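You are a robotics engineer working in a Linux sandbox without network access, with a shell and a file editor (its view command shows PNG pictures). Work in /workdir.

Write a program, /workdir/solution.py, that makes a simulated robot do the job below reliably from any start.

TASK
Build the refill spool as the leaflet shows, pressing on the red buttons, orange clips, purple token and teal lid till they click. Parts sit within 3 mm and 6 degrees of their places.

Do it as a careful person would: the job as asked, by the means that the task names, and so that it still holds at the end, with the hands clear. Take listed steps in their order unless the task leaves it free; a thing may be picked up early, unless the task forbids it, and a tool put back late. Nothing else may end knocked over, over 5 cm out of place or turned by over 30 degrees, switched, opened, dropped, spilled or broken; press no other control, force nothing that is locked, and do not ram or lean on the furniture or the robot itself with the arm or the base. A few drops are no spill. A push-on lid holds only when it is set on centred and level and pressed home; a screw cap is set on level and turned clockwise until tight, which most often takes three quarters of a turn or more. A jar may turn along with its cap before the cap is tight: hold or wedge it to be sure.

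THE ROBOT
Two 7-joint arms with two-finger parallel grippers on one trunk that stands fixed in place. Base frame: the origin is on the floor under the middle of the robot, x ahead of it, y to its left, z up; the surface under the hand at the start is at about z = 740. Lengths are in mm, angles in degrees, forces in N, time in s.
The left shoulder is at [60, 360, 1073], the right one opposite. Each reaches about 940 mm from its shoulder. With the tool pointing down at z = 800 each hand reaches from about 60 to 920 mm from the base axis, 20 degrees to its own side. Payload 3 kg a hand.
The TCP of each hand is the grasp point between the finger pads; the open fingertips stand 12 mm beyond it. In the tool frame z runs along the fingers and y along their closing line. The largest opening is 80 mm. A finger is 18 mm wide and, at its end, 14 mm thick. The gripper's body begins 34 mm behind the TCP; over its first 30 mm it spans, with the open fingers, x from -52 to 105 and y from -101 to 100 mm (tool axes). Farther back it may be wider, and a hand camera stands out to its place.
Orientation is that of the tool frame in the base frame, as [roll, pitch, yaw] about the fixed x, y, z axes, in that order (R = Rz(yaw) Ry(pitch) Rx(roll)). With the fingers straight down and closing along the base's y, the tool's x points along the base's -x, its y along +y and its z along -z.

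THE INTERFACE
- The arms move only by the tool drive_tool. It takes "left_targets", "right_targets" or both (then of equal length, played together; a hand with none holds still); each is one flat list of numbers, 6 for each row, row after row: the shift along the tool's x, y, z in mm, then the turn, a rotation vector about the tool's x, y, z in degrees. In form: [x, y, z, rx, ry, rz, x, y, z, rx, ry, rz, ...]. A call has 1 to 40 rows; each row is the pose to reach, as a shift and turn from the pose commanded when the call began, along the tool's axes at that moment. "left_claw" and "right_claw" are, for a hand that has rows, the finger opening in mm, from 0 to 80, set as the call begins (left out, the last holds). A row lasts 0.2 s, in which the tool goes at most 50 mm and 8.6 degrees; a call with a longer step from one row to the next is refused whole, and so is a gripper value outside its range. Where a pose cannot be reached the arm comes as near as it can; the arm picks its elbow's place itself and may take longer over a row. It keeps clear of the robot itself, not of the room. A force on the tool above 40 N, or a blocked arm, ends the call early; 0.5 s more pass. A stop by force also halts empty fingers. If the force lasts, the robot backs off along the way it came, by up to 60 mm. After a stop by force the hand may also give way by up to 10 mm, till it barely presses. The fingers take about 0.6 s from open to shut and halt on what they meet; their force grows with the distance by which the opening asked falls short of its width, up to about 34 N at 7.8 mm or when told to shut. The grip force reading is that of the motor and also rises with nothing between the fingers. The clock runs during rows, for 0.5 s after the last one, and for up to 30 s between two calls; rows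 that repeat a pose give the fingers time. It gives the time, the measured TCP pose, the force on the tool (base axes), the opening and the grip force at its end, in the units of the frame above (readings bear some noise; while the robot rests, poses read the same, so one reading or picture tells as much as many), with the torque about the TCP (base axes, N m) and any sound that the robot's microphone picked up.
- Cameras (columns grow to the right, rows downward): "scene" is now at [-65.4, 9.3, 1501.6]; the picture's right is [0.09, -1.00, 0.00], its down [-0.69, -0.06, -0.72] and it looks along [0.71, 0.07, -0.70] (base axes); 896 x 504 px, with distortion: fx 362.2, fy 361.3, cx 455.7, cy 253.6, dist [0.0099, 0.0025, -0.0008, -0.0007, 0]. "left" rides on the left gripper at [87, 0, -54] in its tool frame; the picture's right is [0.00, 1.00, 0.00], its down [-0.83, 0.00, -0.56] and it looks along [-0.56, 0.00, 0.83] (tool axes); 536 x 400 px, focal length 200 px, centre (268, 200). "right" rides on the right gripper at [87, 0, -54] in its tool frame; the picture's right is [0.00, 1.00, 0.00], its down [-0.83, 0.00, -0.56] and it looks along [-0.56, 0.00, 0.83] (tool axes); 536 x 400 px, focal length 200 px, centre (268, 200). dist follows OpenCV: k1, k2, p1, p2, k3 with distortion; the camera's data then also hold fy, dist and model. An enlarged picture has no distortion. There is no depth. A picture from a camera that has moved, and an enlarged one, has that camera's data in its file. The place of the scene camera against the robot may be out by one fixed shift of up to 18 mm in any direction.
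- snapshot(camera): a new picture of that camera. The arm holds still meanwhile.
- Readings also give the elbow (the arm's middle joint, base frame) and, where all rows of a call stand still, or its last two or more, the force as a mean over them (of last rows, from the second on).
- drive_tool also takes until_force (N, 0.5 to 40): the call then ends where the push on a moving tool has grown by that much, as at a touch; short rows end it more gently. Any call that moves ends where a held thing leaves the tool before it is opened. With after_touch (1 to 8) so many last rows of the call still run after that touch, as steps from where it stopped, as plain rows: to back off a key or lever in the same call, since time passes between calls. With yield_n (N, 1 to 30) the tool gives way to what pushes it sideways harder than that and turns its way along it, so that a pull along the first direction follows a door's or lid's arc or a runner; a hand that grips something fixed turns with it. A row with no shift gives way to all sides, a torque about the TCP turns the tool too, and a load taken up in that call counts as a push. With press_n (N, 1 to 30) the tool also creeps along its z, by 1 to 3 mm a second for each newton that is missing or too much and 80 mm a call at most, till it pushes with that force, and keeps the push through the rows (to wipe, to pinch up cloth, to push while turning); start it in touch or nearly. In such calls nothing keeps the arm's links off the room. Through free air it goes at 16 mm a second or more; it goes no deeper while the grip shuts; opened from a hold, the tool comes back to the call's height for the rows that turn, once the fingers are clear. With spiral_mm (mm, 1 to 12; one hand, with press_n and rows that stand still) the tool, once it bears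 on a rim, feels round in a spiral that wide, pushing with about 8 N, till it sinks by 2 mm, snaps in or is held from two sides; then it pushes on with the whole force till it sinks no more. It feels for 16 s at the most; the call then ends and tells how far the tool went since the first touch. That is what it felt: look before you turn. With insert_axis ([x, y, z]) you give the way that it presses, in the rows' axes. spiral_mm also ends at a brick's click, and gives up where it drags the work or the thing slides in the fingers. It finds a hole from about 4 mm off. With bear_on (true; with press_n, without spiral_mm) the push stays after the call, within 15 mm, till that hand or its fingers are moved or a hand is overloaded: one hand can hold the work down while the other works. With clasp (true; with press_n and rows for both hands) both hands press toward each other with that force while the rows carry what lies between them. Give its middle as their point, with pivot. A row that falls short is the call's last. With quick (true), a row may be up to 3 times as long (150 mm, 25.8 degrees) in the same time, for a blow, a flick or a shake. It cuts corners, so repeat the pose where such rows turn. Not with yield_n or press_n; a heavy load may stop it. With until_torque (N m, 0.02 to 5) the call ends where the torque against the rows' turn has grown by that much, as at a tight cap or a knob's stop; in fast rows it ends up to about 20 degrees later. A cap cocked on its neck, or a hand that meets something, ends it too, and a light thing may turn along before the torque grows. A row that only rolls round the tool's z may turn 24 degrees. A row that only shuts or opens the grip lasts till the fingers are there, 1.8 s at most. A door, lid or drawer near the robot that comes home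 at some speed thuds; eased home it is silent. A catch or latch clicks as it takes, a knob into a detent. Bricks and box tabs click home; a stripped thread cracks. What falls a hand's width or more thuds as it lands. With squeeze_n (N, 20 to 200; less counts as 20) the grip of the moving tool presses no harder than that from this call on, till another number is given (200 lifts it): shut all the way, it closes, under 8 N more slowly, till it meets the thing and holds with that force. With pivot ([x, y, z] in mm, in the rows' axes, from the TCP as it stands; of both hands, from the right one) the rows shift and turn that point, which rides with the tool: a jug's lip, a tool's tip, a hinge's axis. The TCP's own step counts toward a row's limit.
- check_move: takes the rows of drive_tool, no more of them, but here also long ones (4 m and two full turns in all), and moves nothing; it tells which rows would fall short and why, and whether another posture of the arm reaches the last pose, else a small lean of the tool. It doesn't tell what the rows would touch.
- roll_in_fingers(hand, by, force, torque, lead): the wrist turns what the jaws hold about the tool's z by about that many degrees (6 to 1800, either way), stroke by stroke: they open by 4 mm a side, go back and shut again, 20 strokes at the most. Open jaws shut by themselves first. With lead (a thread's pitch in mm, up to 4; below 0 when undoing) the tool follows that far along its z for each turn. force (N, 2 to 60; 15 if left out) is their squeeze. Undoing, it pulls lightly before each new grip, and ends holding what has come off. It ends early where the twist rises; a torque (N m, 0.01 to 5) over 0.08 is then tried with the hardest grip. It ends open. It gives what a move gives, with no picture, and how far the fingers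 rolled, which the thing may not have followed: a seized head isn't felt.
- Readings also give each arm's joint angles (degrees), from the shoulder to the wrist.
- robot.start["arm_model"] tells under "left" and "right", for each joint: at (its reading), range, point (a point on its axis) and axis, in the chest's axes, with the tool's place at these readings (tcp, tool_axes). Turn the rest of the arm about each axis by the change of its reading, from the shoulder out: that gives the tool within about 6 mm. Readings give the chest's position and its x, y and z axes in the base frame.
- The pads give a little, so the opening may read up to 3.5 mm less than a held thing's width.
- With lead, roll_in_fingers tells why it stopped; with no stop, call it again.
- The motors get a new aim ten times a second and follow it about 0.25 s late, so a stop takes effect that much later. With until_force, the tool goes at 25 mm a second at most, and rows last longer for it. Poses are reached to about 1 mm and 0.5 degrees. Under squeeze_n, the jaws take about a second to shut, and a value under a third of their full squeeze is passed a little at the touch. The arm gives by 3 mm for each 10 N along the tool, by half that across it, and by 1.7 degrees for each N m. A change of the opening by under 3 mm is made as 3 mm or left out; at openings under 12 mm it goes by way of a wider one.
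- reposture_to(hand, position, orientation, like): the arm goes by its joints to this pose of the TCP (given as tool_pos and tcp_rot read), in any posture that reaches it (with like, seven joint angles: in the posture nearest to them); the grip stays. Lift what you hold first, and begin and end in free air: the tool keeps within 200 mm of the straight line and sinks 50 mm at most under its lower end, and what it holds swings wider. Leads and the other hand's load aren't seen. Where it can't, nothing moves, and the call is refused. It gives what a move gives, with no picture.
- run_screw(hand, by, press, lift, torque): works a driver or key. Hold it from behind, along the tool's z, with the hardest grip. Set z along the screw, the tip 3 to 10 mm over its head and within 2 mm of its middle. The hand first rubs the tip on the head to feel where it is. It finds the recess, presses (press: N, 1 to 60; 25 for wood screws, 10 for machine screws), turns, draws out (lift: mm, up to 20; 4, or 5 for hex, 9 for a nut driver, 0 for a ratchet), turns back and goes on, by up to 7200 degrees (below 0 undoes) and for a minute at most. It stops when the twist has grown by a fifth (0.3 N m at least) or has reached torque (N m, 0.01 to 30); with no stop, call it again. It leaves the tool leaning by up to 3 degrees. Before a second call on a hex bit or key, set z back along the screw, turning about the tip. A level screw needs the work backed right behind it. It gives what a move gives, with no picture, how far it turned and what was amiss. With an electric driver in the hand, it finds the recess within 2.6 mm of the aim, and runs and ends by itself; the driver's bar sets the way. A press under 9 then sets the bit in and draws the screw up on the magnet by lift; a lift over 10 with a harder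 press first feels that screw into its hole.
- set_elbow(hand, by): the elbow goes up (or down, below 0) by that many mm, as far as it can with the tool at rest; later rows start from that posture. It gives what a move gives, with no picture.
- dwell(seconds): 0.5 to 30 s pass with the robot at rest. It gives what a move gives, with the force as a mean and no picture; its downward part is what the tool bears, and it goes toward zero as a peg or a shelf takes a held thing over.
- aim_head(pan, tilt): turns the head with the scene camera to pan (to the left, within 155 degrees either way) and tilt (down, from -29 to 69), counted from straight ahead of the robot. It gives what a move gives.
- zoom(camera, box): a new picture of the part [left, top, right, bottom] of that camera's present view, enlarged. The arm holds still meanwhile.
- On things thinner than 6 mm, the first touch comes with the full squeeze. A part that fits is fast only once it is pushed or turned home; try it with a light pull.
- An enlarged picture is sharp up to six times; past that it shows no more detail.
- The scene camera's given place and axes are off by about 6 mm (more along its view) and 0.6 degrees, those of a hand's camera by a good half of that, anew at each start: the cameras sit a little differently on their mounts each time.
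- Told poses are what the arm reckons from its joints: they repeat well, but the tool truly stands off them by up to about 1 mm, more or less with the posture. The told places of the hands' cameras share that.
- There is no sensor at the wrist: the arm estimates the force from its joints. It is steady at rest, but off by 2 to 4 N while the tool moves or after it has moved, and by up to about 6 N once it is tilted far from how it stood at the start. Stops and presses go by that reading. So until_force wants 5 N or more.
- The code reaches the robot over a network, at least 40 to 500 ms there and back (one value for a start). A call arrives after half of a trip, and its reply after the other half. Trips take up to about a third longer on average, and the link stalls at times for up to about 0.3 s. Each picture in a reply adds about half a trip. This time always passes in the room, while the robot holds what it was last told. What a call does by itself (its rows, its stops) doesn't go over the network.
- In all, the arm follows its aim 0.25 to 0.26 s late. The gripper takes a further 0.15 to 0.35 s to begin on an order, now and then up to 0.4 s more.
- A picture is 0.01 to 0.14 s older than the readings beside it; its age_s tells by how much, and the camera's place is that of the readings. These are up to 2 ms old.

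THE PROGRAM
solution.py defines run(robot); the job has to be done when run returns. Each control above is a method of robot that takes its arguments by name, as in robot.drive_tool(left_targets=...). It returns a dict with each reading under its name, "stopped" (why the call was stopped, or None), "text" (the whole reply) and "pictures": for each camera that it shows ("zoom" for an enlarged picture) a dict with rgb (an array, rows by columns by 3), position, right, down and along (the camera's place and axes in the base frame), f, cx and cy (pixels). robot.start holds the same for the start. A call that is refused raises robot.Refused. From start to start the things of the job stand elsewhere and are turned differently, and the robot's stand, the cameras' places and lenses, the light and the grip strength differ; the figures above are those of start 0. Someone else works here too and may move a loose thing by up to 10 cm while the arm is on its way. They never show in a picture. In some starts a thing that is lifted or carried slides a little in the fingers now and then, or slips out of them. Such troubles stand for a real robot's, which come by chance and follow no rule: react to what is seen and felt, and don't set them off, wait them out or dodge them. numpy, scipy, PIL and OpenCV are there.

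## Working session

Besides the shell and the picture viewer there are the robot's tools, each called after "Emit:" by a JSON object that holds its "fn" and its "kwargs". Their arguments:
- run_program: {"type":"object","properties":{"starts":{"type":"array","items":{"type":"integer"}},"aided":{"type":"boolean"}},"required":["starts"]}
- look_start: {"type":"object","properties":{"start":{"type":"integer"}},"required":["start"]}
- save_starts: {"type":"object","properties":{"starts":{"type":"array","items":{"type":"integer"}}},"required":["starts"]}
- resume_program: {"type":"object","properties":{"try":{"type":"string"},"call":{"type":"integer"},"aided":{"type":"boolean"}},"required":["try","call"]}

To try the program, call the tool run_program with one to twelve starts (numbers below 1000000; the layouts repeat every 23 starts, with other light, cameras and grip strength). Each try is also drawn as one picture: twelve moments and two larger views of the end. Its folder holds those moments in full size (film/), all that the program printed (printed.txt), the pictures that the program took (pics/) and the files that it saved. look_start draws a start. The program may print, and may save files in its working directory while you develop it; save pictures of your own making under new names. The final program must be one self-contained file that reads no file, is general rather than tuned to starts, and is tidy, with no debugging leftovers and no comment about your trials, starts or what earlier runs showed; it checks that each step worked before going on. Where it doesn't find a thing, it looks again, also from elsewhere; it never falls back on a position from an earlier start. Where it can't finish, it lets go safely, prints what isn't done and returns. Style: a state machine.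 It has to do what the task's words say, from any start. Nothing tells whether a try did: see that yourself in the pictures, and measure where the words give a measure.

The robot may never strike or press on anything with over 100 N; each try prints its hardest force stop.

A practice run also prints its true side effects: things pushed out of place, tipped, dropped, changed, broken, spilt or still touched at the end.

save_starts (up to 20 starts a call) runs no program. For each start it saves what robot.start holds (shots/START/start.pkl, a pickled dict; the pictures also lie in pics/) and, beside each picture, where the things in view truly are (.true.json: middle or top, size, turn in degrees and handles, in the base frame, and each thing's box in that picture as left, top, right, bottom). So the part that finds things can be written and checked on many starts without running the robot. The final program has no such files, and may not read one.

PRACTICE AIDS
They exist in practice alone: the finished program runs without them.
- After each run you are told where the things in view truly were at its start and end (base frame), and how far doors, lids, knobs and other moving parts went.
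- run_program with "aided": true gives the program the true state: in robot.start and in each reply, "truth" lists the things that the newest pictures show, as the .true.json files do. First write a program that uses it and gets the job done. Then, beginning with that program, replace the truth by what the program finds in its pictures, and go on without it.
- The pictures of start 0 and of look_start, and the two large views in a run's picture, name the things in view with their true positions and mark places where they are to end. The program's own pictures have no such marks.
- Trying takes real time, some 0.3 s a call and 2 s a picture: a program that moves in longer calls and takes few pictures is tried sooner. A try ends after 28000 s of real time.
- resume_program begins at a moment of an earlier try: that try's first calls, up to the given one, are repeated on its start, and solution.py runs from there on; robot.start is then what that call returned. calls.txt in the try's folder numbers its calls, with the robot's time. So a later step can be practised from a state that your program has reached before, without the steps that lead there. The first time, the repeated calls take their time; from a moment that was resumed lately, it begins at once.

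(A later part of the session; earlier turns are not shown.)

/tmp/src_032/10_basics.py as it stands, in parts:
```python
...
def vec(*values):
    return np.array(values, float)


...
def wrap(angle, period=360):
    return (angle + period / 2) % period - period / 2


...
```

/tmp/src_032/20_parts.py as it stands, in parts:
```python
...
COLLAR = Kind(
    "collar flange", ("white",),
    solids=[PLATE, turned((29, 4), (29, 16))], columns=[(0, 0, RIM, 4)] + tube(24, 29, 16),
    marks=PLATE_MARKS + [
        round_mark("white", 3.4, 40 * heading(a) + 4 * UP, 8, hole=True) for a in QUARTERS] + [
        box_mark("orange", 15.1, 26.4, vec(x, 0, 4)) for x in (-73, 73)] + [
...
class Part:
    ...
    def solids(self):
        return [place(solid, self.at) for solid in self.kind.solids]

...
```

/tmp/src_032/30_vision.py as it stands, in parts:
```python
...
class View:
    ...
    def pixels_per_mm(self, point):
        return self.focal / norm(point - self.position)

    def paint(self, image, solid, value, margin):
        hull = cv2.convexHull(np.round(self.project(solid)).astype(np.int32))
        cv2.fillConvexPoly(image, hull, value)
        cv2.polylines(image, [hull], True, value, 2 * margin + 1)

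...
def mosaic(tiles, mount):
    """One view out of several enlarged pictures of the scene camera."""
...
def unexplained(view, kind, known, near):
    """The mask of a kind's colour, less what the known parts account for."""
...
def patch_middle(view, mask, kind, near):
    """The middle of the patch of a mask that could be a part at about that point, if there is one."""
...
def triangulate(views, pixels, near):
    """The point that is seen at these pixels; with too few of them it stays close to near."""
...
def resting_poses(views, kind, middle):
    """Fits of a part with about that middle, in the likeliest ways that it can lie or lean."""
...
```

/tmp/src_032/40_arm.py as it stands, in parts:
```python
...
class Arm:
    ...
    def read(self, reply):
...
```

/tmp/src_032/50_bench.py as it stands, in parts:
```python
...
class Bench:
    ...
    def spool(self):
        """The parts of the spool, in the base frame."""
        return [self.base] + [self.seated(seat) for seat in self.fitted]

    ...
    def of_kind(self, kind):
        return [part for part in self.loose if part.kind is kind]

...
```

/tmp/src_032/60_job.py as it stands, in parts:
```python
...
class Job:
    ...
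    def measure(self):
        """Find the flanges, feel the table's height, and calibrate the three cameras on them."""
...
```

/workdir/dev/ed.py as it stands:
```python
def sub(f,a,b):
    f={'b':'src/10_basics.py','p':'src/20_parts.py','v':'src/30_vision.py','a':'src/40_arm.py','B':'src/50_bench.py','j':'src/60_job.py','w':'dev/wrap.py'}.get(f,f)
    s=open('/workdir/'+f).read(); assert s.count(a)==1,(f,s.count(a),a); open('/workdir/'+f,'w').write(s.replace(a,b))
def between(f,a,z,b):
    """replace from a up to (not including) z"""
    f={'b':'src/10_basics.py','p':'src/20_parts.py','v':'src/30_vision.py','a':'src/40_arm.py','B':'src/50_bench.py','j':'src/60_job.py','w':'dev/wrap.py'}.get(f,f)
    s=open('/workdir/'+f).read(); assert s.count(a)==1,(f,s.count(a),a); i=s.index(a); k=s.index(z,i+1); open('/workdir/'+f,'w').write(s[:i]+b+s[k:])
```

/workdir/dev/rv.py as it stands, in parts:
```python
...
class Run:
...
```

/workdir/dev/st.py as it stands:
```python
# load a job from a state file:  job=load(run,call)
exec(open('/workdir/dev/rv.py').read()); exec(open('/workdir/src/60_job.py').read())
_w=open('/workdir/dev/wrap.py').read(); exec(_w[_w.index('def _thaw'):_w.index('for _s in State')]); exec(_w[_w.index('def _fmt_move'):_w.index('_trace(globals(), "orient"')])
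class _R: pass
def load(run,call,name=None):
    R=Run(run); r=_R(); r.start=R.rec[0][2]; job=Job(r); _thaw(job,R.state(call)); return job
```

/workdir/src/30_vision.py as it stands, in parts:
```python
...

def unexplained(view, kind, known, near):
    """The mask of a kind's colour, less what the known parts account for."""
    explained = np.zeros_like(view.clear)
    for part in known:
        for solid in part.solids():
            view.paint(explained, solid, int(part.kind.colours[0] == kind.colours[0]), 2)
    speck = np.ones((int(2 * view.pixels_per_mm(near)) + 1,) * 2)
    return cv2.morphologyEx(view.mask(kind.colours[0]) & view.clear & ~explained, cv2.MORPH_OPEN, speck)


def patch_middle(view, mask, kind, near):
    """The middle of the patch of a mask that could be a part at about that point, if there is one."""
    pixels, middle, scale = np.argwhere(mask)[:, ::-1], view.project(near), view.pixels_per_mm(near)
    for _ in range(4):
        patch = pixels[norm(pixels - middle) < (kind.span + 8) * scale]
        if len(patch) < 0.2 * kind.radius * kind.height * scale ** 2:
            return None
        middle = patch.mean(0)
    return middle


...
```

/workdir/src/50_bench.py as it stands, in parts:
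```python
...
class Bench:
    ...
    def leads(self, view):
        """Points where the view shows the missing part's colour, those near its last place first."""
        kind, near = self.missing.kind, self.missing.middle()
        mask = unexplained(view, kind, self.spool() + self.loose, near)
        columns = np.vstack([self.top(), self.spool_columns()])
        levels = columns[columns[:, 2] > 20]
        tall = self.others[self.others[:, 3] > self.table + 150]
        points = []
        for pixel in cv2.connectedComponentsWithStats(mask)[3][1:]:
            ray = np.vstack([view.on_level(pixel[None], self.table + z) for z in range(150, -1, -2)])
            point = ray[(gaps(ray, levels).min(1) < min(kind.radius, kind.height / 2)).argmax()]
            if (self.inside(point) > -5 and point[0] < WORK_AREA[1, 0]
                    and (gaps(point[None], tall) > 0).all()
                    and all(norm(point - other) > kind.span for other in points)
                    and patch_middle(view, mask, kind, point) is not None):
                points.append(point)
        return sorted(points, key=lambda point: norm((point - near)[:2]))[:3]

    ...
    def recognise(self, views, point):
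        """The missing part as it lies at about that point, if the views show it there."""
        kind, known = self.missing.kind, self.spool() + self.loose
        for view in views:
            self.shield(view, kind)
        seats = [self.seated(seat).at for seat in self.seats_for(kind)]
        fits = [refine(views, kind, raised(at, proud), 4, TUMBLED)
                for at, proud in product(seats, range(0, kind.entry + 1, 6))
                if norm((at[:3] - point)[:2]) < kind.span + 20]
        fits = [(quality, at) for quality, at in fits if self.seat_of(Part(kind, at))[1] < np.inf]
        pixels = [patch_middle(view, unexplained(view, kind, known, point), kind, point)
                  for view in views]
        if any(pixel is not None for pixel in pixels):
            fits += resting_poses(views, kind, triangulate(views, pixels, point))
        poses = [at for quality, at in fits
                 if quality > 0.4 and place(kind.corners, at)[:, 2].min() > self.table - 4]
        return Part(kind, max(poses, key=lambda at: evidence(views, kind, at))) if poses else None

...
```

```bash
cd /workdir && python3 - <<'E'
exec(open('dev/ed.py').read())
between('v','def unexplained(','def patch_middle','''def unexplained(view, colours, known, near):
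    """The mask of some colours, less what the known parts account for."""
    mask = np.zeros_like(view.clear)
    for colour in colours:
        explained = np.zeros_like(mask)
        for part in known:
            for solid in part.solids():
                view.paint(explained, solid, int(part.kind.colours[0] == colour), 2)
        mask |= view.mask(colour) & view.clear & ~explained
    speck = np.ones((int(2 * view.pixels_per_mm(near)) + 1,) * 2)
    return cv2.morphologyEx(mask, cv2.MORPH_OPEN, speck)


''')
sub('B','mask = unexplained(view, kind, self.spool() + self.loose, near)','mask = unexplained(view, kind.colours[:1], self.spool() + self.loose, near)')
sub('B','''        pixels = [patch_middle(view, unexplained(view, kind, known, point), kind, point)
                  for view in views]
        if any(pixel is not None for pixel in pixels):
            fits += resting_poses(views, kind, triangulate(views, pixels, point))
''','''        for colours in {kind.colours[:1], kind.colours}:
            pixels = [patch_middle(view, unexplained(view, colours, known, point), kind, point)
                      for view in views]
            if any(pixel is not None for pixel in pixels):
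                fits += resting_poses(views, kind, triangulate(views, pixels, point))
''')
E
grep -n "unexplained" src/*.py dev/*.py | grep -v "^src"; time OMP_NUM_THREADS=1 python3 dev/t_recog.py 0 cart | cut -c1-220;  OMP_NUM_THREADS=1 python3 dev/t_recog.py 0 coil | cut -c1-220
```

```text
Counter({'skip': 131, 'NEW': 13, 'none': 4, 'same': 1})
NEW 024_start33 #654 [659, 662, 665] silica gel cartridge at [687.  58. 836.] old None new [708.  62. 809.  -3.   0.   1.] q [0.51, 0.51, 0.59] 2.5s
NEW 024_start33 #654 [670, 673, 676] silica gel cartridge at [707.  60. 784.] old None new [708.  61. 810.  -3.  -0.   0.] q [0.51, 0.57, 0.69] 2.7s
NEW 024_start33 #654 [692, 695, 698] silica gel cartridge at [726.  72. 836.] old None new [708.  61. 809.  -3.   0.   0.] q [0.46, 0.47, 0.64] 2.4s
NEW 024_start33 #654 [703, 706, 709] silica gel cartridge at [697.  80. 836.] old None new [708.  61. 809.  -3.   0.   1.] q [0.49, 0.42, 0.59] 2.3s
NEW 024_start33 #654 [752, 755, 758] silica gel cartridge at [708.  40. 836.] old None new [708.  61. 809.  -3.   0.   1.] q [0.47, 0.48, 0.61] 2.5s
NEW 024_start33 #654 [771, 774, 777] silica gel cartridge at [720.  34. 836.] old None new [708.  61. 810.  -3.   0.   0.] q [0.47, 0.52, 0.64] 2.4s
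NEW 027_start78 #432 [439, 441] silica gel cartridge at [688. 275. 760.] old None new [703. 282. 741. 240.  -0.  -0.] q [0.72, 0.83] 1.5s
NEW 027_start78 #432 [462, 464, 466] silica gel cartridge at [714. 297. 760.] old None new [704. 282. 740.  30.  -0.  -0.] q [0.7, 0.84, 0.78] 2.3s
NEW 027_start78 #432 [481, 483] silica gel cartridge at [707. 266. 760.] old None new [703. 282. 740. 330.  -0.  -0.] q [0.68, 0.82] 1.6s
same 027_start78 #432 [504, 506] silica gel cartridge at [688. 286. 760.] old [703. 281. 740.  90.  -0.  -0.] new [703. 281. 740. 210.  -0.  -0.] q [0.74, 0.82] 1.5s
NEW 032_start116 #444 [450, 452, 454] silica gel cartridge at [808. 379. 761.] old None new [821. 386. 741.  90.   0.  -0.] q [0.74, 0.75, 0.82] 2.2s
NEW 032_start116 #444 [475, 477, 479] silica gel cartridge at [818. 403. 761.] old None new [821. 386. 741. 300.   0.  -0.] q [0.73, 0.79, 0.82] 2.0s
NEW 032_start116 #444 [494, 496, 498] silica gel cartridge at [813. 367. 761.] old None new [821. 386. 740.  30.  -0.  -0.] q [0.55, 0.78, 0.55] 2.1s
NEW 032_start116 #444 [530, 532, 534] silica gel cartridge at [809. 398. 761.] old None new [821. 386. 741. 210.   0.  -0.] q [0.75, 0.8, 0.88] 2.3s
Counter({'skip': 141, 'same': 6, 'none': 2})
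same 026_start54 #348 [354, 357, 360] refill coil at [766. 114. 767.] old [741. 121. 781. 214. -29.  12.] new [741. 121. 781. 124. -29.  12.] q [0.74, 0.51, 0.74] 4.2s
same 026_start54 #375 [382, 384, 386] refill coil at [728. 282. 761.] old [757. 330. 741.  59.  -0.  -0.] new [757. 330. 741.  59.  -0.  -0.] q [0.65, 0.64, 0.81] 4.5s
same 027_start70 #180 [186, 188, 190] refill coil at [784. 331. 762.] old [738. 380. 740. 211.   0.   0.] new [738. 380. 740. 301.   0.   0.] q [0.8, 0.62, 0.78] 4.5s
same 027_start75 #181 [187, 189, 191] refill coil at [861. 313. 762.] old [812. 248. 742. 251.  -0.   0.] new [812. 248. 742. 251.  -0.   0.] q [0.84, 0.77, 0.64] 4.0s
same 029_start76 #201 [215, 217, 219] refill coil at [744. 292. 760.] old [761. 348. 741. -17.  -0.   0.] new [761. 348. 741. 163.  -0.   0.] q [0.56, 0.64, 0.75] 4.4s
same 032_start101 #190 [204, 206, 208] refill coil at [768. 409. 759.] old [724. 339. 739. 250.  -0.  -0.] new [724. 339. 739. -20.  -0.  -0.] q [0.81, 0.68, 0.59] 3.9s
real	0m23.405s
user	0m43.556s
sys	0m0.413s
```

```bash
cd /workdir && cat > dev/t_flange.py <<'E'
# first look of every run:  t_flange.py [dz ...]
exec(open('/workdir/dev/st.py').read())
from multiprocessing import Pool
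def runs():
    out={}
    for d in sorted(glob.glob('/workdir/runs/02[7-9]_*')+glob.glob('/workdir/runs/0[3-9]*')):
        if not os.path.exists(d+'/log.txt'): continue
        L=open(d+'/log.txt').read()
        if '== measure #0' not in L: continue
        c=re.findall(r'calibrate: \[[^\]]*\] q[\d.]+ \[array\(\[([^\]]*)\]\)\]',L)
        k=int(d.split('start')[1])
        if len(c)>=2: out[k]=(d,[np.array(x.split(','),float) for x in c[:2]])
        elif k==99: out[k]=(d,[vec(822,107,740,-95),vec(829,-122,740,-96)])
    return list(out.values())
def one(a):
    cv2.setNumThreads(1)
    (d,true),dz=a; R=Run(d); n=min(R.files); tiles=[pic(R.files[n]),pic(R.files[n+1])]
    for t in tiles: t['position']=np.array(t['position'])+(0,0,dz)
    r=_R(); r.start=R.rec[0][2]; job=Job(r); job.scene=lambda: mosaic(tiles,job.scene_mount)
    class Stop(Exception): pass
    def stop(): raise Stop
    job.feel_table=stop; t=time.time()
    try: job.measure()
    except Setback as e: return d[14:],dz,None,str(e)
    except Stop: pass
    b=job.bench; fl=[b.base]+b.of_kind(COLLAR)
    return d[14:],dz,np.array([np.r_[(f.at[:2]-t_[:2]),wrap(f.at[3]-t_[3],f.kind.symmetry)] for f,t_ in zip(fl,true)]),f'{len(b.loose)} {time.time()-t:.1f}s'
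if __name__=='__main__':
    for dz in [float(x) for x in sys.argv[1:]] or [0]:
        with Pool(2) as p: res=p.map(one,[(r,dz) for r in runs()],1)
        ok=np.array([r[2] for r in res if r[2] is not None]).reshape(-1,3)
        print('dz',dz,len(res),'runs; failed',[(r[0],r[3][:25]) for r in res if r[2] is None],'\n  mean',ok.mean(0),'sd',ok.std(0),'max',abs(ok).max(0),'\n  few',[(r[0],r[3]) for r in res if r[2] is not None and int(r[3].split()[0])<16],'t',max(float(r[3].split()[1][:-1]) for r in res if r[2] is not None),flush=True)
E
time OMP_NUM_THREADS=1 python3 dev/t_flange.py 0
```

```text
dz 0.0 33 runs; failed [('032_start99', 'the two flanges are not b')] 
  mean [ 7.91 -1.93 -0.08] sd [16.07 11.12  0.52] max [58.85 63.34  1.52] 
  few [] t 8.3
real	1m57.195s
user	3m43.688s
sys	0m0.557s
```

```bash
cd /workdir && ls && wc -l src/*.py && ls runs | tail -20 && cat dev/t_flange.py
```

```text
dev
pics
runs
shots
solution.py
src
start0
  103 src/10_basics.py
  261 src/20_parts.py
  391 src/30_vision.py
  240 src/40_arm.py
  433 src/50_bench.py
  479 src/60_job.py
 1907 total
028_start96
028_start97
028_start98
029_start76
029_start95
029_start96
030_start96
031_start95
032_start100
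032_start101
032_start102
032_start103
032_start115
032_start116
032_start117
032_start118
032_start119
032_start120
032_start121
032_start99
# first look of every run:  t_flange.py [dz ...]
exec(open('/workdir/dev/st.py').read())
from multiprocessing import Pool
def runs():
    out={}
    for d in sorted(glob.glob('/workdir/runs/02[7-9]_*')+glob.glob('/workdir/runs/0[3-9]*')):
        if not os.path.exists(d+'/log.txt'): continue
        L=open(d+'/log.txt').read()
        if '== measure #0' not in L: continue
        c=re.findall(r'calibrate: \[[^\]]*\] q[\d.]+ \[array\(\[([^\]]*)\]\)\]',L)
        k=int(d.split('start')[1])
        if len(c)>=2: out[k]=(d,[np.array(x.split(','),float) for x in c[:2]])
        elif k==99: out[k]=(d,[vec(822,107,740,-95),vec(829,-122,740,-96)])
    return list(out.values())
def one(a):
    cv2.setNumThreads(1)
    (d,true),dz=a; R=Run(d); n=min(R.files); tiles=[pic(R.files[n]),pic(R.files[n+1])]
    for t in tiles: t['position']=np.array(t['position'])+(0,0,dz)
    r=_R(); r.start=R.rec[0][2]; job=Job(r); job.scene=lambda: mosaic(tiles,job.scene_mount)
    class Stop(Exception): pass
    def stop(): raise Stop
    job.feel_table=stop; t=time.time()
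    try: job.measure()
    except Setback as e: return d[14:],dz,None,str(e)
    except Stop: pass
    b=job.bench; fl=[b.base]+b.of_kind(COLLAR)
    return d[14:],dz,np.array([np.r_[(f.at[:2]-t_[:2]),wrap(f.at[3]-t_[3],f.kind.symmetry)] for f,t_ in zip(fl,true)]),f'{len(b.loose)} {time.time()-t:.1f}s'
if __name__=='__main__':
    for dz in [float(x) for x in sys.argv[1:]] or [0]:
        with Pool(2) as p: res=p.map(one,[(r,dz) for r in runs()],1)
        ok=np.array([r[2] for r in res if r[2] is not None]).reshape(-1,3)
        print('dz',dz,len(res),'runs; failed',[(r[0],r[3][:25]) for r in res if r[2] is None],'\n  mean',ok.mean(0),'sd',ok.std(0),'max',abs(ok).max(0),'\n  few',[(r[0],r[3]) for r in res if r[2] is not None and int(r[3].split()[0])<16],'t',max(float(r[3].split()[1][:-1]) for r in res if r[2] is not None),flush=True)
```

```bash
cd /workdir && cat src/10_basics.py src/20_parts.py
```

```text
"""Build the refill spool as its leaflet shows.

A state machine takes the parts in the leaflet's order. Each part is found with the
scene camera, measured with a hand camera, carried to the spool, felt into its place,
pressed where it has to click, and checked. Lengths are in mm, angles in degrees.
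"""
from contextlib import suppress
from copy import copy
from dataclasses import dataclass, field, replace
from enum import Enum, auto
from itertools import product

import cv2
import numpy as np
from scipy.spatial.transform import Rotation

UP = np.array([0.0, 0.0, 1.0])
WORK_AREA = np.array([[500, -480], [1050, 660]])    # corners of what the hands can get at


class Setback(Exception):
    """Something did not go as planned; the job looks again and makes a new plan."""


# ---------------------------------------------------------------- geometry

def vec(*values):
    return np.array(values, float)


def norm(vectors):
    return np.linalg.norm(vectors, axis=-1)


def heading(angle):
    return vec(np.cos(np.radians(angle)), np.sin(np.radians(angle)), 0)


def bearing(vector):
    return np.degrees(np.arctan2(vector[1], vector[0]))


def wrap(angle, period=360):
    return (angle + period / 2) % period - period / 2


def spin(yaw):
    cos, sin, _ = heading(yaw)
    return np.array([[cos, -sin, 0], [sin, cos, 0], [0, 0, 1]])


def turn(rotvec):
    return cv2.Rodrigues(np.radians(np.asarray(rotvec, float)))[0]


def turn_between(first, second):
    return Rotation.from_matrix(first.T @ second).as_rotvec(degrees=True)


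def pose(x, y, z, yaw=0.0):
    """A part's pose: the middle of its underside, its yaw, and its tilt about x and y."""
    return vec(x, y, z, yaw, 0, 0)


def attitude(at):
    return turn([at[4], at[5], 0]) @ spin(at[3])


def place(points, at):
    """Points of a part's own frame in the base frame."""
    return points @ attitude(at).T + at[:3]


def compose(at, relative):
    """A pose in the frame of an upright one, in the base frame."""
    tilt = spin(at[3])[:2, :2] @ relative[4:]
    return vec(*(at[:3] + spin(at[3]) @ relative[:3]), at[3] + relative[3], *tilt)


def relative_to(at, other):
    return compose(pose(0, 0, 0, -at[3]), other - pose(*at[:3]))


def tool_axes(yaw, lean=0.0):
    """Fingers down, camera toward yaw; a lean swings the fingers toward the camera's side."""
    return spin(yaw) @ np.diag([1.0, -1.0, -1.0]) @ turn([0, lean, 0])


def adjust(misses, values, prior, spread, scale):
    """Robust least squares: the values, within about spread of prior, that miss the least."""
    free = np.flatnonzero(spread)
    pull = 1 / np.asarray(spread, float)[free] ** 2
    values = values.copy()
    for _ in range(4):
        miss = misses(values)
        slope = np.column_stack([(misses(values + step) - miss) * 1e3
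                                 for step in np.eye(len(values))[free] / 1e3])
        weighted = slope.T / (scale ** 2 + miss ** 2)
        values[free] -= np.linalg.solve(weighted @ slope + np.diag(pull),
                                        weighted @ miss + pull * (values - prior)[free])
    return values


# ---------------------------------------------------------------- the parts

# Weights of red, green and blue under which an edge of that colour is a step of about 1.
TINTS = {
    "white": vec(1, 0, 0) / 60,
    "dark": vec(0, 0, -1) / 30,
    "black": vec(-1, -1, -1) / 60,
    "red": vec(2, -1, -1) / 80,
    "orange": vec(1, 0, -1) / 40,
    "teal": vec(-1, 4, -3) / 90,
    "purple": vec(1, -2, 1) / 60,
}
QUARTERS = (0, 90, 180, 270)
DIAGONALS = (45, 135, 225, 315)
ALL_ROUND = tuple(range(0, 360, 15))


def ring(radius, z=0.0, count=48):
    return np.array([radius * heading(a) + z * UP for a in np.arange(count) * 360 / count])


def turned(*profile):
    return np.vstack([ring(radius, z) for radius, z in profile])


def block(xs, ys, zs):
    return np.array(list(product(xs, ys, zs)), float)


def tube(inner, outer, top):
    return [(x, y, 0.55 * (outer - inner), top) for x, y, _ in ring((inner + outer) / 2, 0, 32)]


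def mark(tint, points, outward, facing=UP):
    """Rows of a point on an edge, the way that its tint falls, its face's normal, and the tint."""
    return np.hstack(np.broadcast_arrays(points, outward, facing, TINTS[tint]))


def round_mark(tint, radius, centre, count, hole=False, facing=UP):
    outward = ring(1, 0, count)
    return mark(tint, centre + radius * outward, -outward if hole else outward, facing)


def box_mark(tint, length, width, centre, yaw=0.0, hole=False):
    outward = np.repeat(ring(1, 0, 4), 6, axis=0)
    along = np.cross(UP, outward) * np.tile(np.linspace(-0.75, 0.75, 6), 4)[:, None]
    points = (outward + along) * (length / 2, width / 2, 0)
    return mark(tint, points @ spin(yaw).T + centre, outward @ spin(yaw + 180 * hole).T)


@dataclass(frozen=True)
class Grip:
    """A way to hold a part, in its own frame; the fingers close square to yaw."""
    yaw: float
    width: float
    tips: float
    x: float = 0.0
    y: float = 0.0
    cost: float = 0.0


def wall_grips(angles, radius, width, tips):
    return [Grip(angle + side, width, tips, *(radius * heading(angle))[:2])
            for angle in angles for side in (-90, 90)]


@dataclass(eq=False)
class Kind:
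    name: str
    colours: tuple
    solids: list              # convex pieces, as their corners
    columns: list             # (x, y, radius, top) of upright cylinders that cover it
    grips: list
    entry: float              # height over its seat at which it meets what guides it
    table_grips: list = None  # deeper or freer ones that serve only to move it about the table
    outline: str = None       # tint of its outline, where that is sharp
    marks: list = field(default_factory=list)
    symmetry: float = 0       # turn after which it looks the same; 0 if it is round
    oblong: bool = False      # whether its outline shows how it is turned
    reversible: bool = False  # whether it is the same upside down
    release: float = 0        # height over its seat at which the fingers have to let go
    press_radius: float = 0   # how far from its middle the fingertips can press on it
    clicks: bool = False

    def __post_init__(self):
        self.corners = np.vstack(self.solids)
        self.middle = (self.corners.min(0) + self.corners.max(0)) / 2
        self.height = self.corners[:, 2].max()
        self.radius = norm(self.corners[:, :2]).max()
        self.large = self.radius > 50
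        self.berth = 6 if self.height > 15 else 24      # room that it needs beside the spool
        self.pressed = self.clicks or self.release > 0
        self.span = norm(self.corners - self.middle).max()
        self.table_grips = self.table_grips or self.grips
        self.marks = np.vstack([np.empty((0, 12)), *self.marks])


def pin_hole(tint):
    return round_mark(tint, 3.3, 0.3 * UP, 24, hole=True, facing=-UP)


def stave_piece(first, last):
    return np.array([radius * heading(angle) + (-40, 0, z) for radius in (33.3, 47.1)
                     for angle in np.linspace(first, last, 3) for z in (0, 45.8)])


RIM = 88                                                  # radius of the flanges
PLATE = turned((RIM, 0), (RIM, 4))
PLATE_MARKS = [round_mark("white", RIM, 3.3 * UP, 96)] + [
    round_mark("white", 6.2, 66 * heading(a) + 4 * UP, 16, hole=True) for a in DIAGONALS]
CLIP_FRAME = block((-7.55, 7.55), (-13.2, 13.2), [0])     # printed round a clip's seat
BETWEEN_PINS = [angle + off for angle in DIAGONALS for off in (0, -15, 15)]

BASE = Kind(
    "post flange", ("white",),
    solids=[PLATE] + [block((37, 43), (-7, 7), (4, 62)) @ spin(a) for a in QUARTERS],
    columns=[(0, 0, RIM, 4)] + [(*(40 * heading(a))[:2], 7, 62) for a in QUARTERS],
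    marks=PLATE_MARKS + [round_mark("white", 25.75, 4 * UP, 24, hole=True)],
    grips=wall_grips(QUARTERS, 40, 6, 28), symmetry=90, entry=0)
STAVE = Kind(
    "hub stave", ("dark",), outline="dark",
    solids=[stave_piece(a, a + 13.9) for a in np.arange(5) * 13.9 - 34.75],
    columns=[(*(40 * heading(a) - (40, 0, 0))[:2], 7.5, 46) for a in range(-28, 29, 8)],
    marks=[box_mark("black", 6.5, 14.7, 45.8 * UP)] * 2,
    grips=[Grip(side, 15, tips, -0.6, cost=cost)
           for side in (-90, 90) for tips, cost in ((24, 0), (33, 2))],
    symmetry=360, oblong=True, reversible=True, entry=58)
COIL = Kind(
    "refill coil", ("purple", "white"), outline="purple",
    solids=[turned((76, 0), (77.5, 1.5), (77.5, 42.5), (76, 44))], columns=[(0, 0, 78, 44)],
    marks=[round_mark("purple", 50.5, 44 * UP, 96, hole=True)] + [
        box_mark("white", 26, 9, 64 * heading(a) + 44 * UP, a)[np.r_[6:12, 18:24]]
        for a in DIAGONALS],
    grips=wall_grips(BETWEEN_PINS, 62.7, 30.5, 26),
    symmetry=90, reversible=True, entry=46, release=22, press_radius=63)
COLLAR = Kind(
    "collar flange", ("white",),
    solids=[PLATE, turned((29, 4), (29, 16))], columns=[(0, 0, RIM, 4)] + tube(24, 29, 16),
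    marks=PLATE_MARKS + [
        round_mark("white", 3.4, 40 * heading(a) + 4 * UP, 8, hole=True) for a in QUARTERS] + [
        box_mark("orange", 15.1, 26.4, vec(x, 0, 4)) for x in (-73, 73)] + [
        box_mark("orange", 12, 23.3, vec(x, 0, 4), hole=True) for x in (-73, 73)] + [
        round_mark("white", 13.15, vec(0, -70, 4), 16, hole=True),
        round_mark("white", 11.85, vec(0, -70, 4), 16)],
    grips=[Grip(a, 58, 6) for a in BETWEEN_PINS], table_grips=[Grip(a, 58, 6) for a in ALL_ROUND],
    symmetry=360, entry=12)
BUTTON = Kind(
    "lock button", ("red",), outline="red",
    solids=[turned((7.5, 0), (7.5, 11), (5.5, 13))], columns=[(0, 0, 7.5, 13)],
    marks=[pin_hole("red")],
    grips=[Grip(a, 15, 2.5) for a in ALL_ROUND], entry=8, clicks=True)
SLEEVE = Kind(
    "drier sleeve", ("teal",), outline="teal",
    solids=[turned((25.3, 0), (25.3, 52)), turned((28, 52), (28, 61.2), (27.3, 61.9))],
    columns=tube(22.5, 28, 62),
    grips=[Grip(a, 56, 54.5) for a in ALL_ROUND], table_grips=[Grip(a, 56, 46) for a in ALL_ROUND],
    entry=52)
CARTRIDGE = Kind(
    "silica gel cartridge", ("orange", "white"),
    solids=[turned((21.5, 0), (21.5, 41), (20.8, 41.7)), turned((7, 41), (7, 52), (6, 53))],
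    columns=[(0, 0, 21.1, 41), (0, 0, 7, 53)],
    marks=[mark("orange", ring(21.3, 5, 64), -UP, ring(1, 0, 64)),
           mark("orange", ring(21.3, 36.2, 64), UP, ring(1, 0, 64)),
           round_mark("white", 21.2, 41.3 * UP, 32), round_mark("white", 6.1, 53 * UP, 16),
           round_mark("orange", 20, 0 * UP, 48, facing=-UP)],
    grips=[Grip(a, 14, 43.5) for a in ALL_ROUND], table_grips=[Grip(a, 42, 22) for a in ALL_ROUND],
    entry=59, release=26)
LID = Kind(
    "vented lid", ("teal",), outline="teal",
    solids=[turned((21.5, 0), (21.5, 4)), turned((28, 4), (28, 12), (27, 13))],
    columns=[(0, 0, 28, 13)],
    marks=[round_mark("teal", 1.9, 9 * heading(a) + 13 * UP, 6, hole=True)
           for a in range(0, 360, 60)],
    grips=[Grip(a, 56, 5) for a in ALL_ROUND], table_grips=[Grip(a, 56, 2.5) for a in ALL_ROUND],
    symmetry=60, entry=4, clicks=True)
TOKEN = Kind(
    "purple token", ("purple",), outline="purple",
    solids=[turned((12.1, 0), (12.1, 8.2), (10.1, 10.2))], columns=[(0, 0, 12, 10)],
    marks=[pin_hole("purple")],
    grips=[Grip(a, 24, 2.5) for a in ALL_ROUND], entry=6, clicks=True)
CLIP = Kind(
    "strand clip", ("orange",), outline="red",
    solids=[block((-5.8, 5.8), (-11.8, 11.8), (0.2, 7))] + [
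        block((-5.8, 5.8), (side, 11.8 * side), (6, 12.8)) for side in (-1, 1)],
    columns=[(0, y, 7.5, 13) for y in (-6, 0, 6)],
    marks=[pin_hole("red")] + [
        mark("red", block(np.linspace(-5, 5, 12), [side], [12.8]), vec(0, -side, 0))
        for side in (-1, 1)],
    grips=[Grip(a, 12 if a % 180 else 24, 2.5) for a in QUARTERS],
    symmetry=180, oblong=True, entry=6, clicks=True)

# The leaflet's steps: each kind with its seats, in the frame of the post flange.
LEAFLET = [
    (STAVE, [pose(*(40 * heading(a))[:2], 4, a) for a in QUARTERS]),
    (COIL, [pose(0, 0, 4)]),
    (COLLAR, [pose(0, 0, 50)]),
    (BUTTON, [pose(*(40 * heading(a))[:2], 54) for a in QUARTERS]),
    (SLEEVE, [pose(0, 0, 14)]),
    (CARTRIDGE, [pose(0, 0, 17.5)]),
    (LID, [pose(0, 0, 72)]),
    (TOKEN, [pose(0, -70, 54)]),
    (CLIP, [pose(-73, 0, 54), pose(73, 0, 54)]),
]


@dataclass(eq=False)
class Part:
    kind: Kind
    at: np.ndarray

    def solids(self):
        return [place(solid, self.at) for solid in self.kind.solids]

    def middle(self):
        return place(self.kind.middle, self.at)

    def tilt(self):
        return abs(wrap(norm(self.at[4:])))

    def columns(self):
        if self.tilt() > 5:
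            corners, middle = place(self.kind.corners, self.at), self.middle()[:2]
            return np.array([(*middle, norm(corners[:, :2] - middle).max(), corners[:, 2].max())])
        own = np.array(self.kind.columns, float)
        tops = place(own[:, [0, 1, 3]], self.at)
        return np.c_[tops[:, :2], own[:, 2], tops[:, 2]]

    def level_grips(self, off_centre):
        """The grips that close along a level line, however the part lies or leans."""
        kind, axes = self.kind, attitude(self.at)
        leeway = 0.7 * kind.radius if kind.oblong else 7
        asides = np.linspace(-leeway, leeway, 7) if off_centre else [0]
        lines = [(heading(grip.yaw + 90), grip.width,
                  vec(grip.x, grip.y, grip.tips + 6) if kind.large else kind.middle)
                 for grip in kind.table_grips]
        if not kind.large:
            lines += [(line, np.ptp(kind.corners @ line), kind.middle)
                      for line in (UP, -UP, heading(90), heading(-90))]
        bottom = place(kind.corners, self.at)[:, 2].min()
        for (line, width, point), aside in product(lines, asides):
            slope, yaw = abs((axes @ line)[2]), bearing(axes @ line) - 90
            sink = min(6, place(point, self.at)[2] - bottom - 2)
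            x, y, tips = point + (aside * heading(yaw) - sink * UP) @ axes
            if slope < 0.45:
                yield Grip(yaw - self.at[3], width, tips, x, y, 150 * slope ** 2 + abs(aside))


def assembly(fitted):
    """The post flange with the parts that are fitted to it, as one kind to look for."""
    parts = [Part(BASE, pose(0, 0, 0))] + fitted
    kinds = [part.kind for part in parts]
    marks = [np.c_[place(part.kind.marks[:, :3], part.at),
                   part.kind.marks[:, 3:6] @ spin(part.at[3]).T, part.kind.marks[:, 6:]]
             for part in parts if part.kind in (BASE, COLLAR)]
    pins = [turned((3, 50), (3, 60.7), (1.7, 62))[::3] + 40 * heading(a) for a in QUARTERS]
    pins_stand_out = COIL in kinds and COLLAR not in kinds
    return Kind("spool", ("white",), solids=pins, outline="white" if pins_stand_out else None,
                columns=np.vstack([part.columns() for part in parts]), marks=marks,
                grips=[], entry=0, symmetry=360 if COLLAR in kinds else 90)
```

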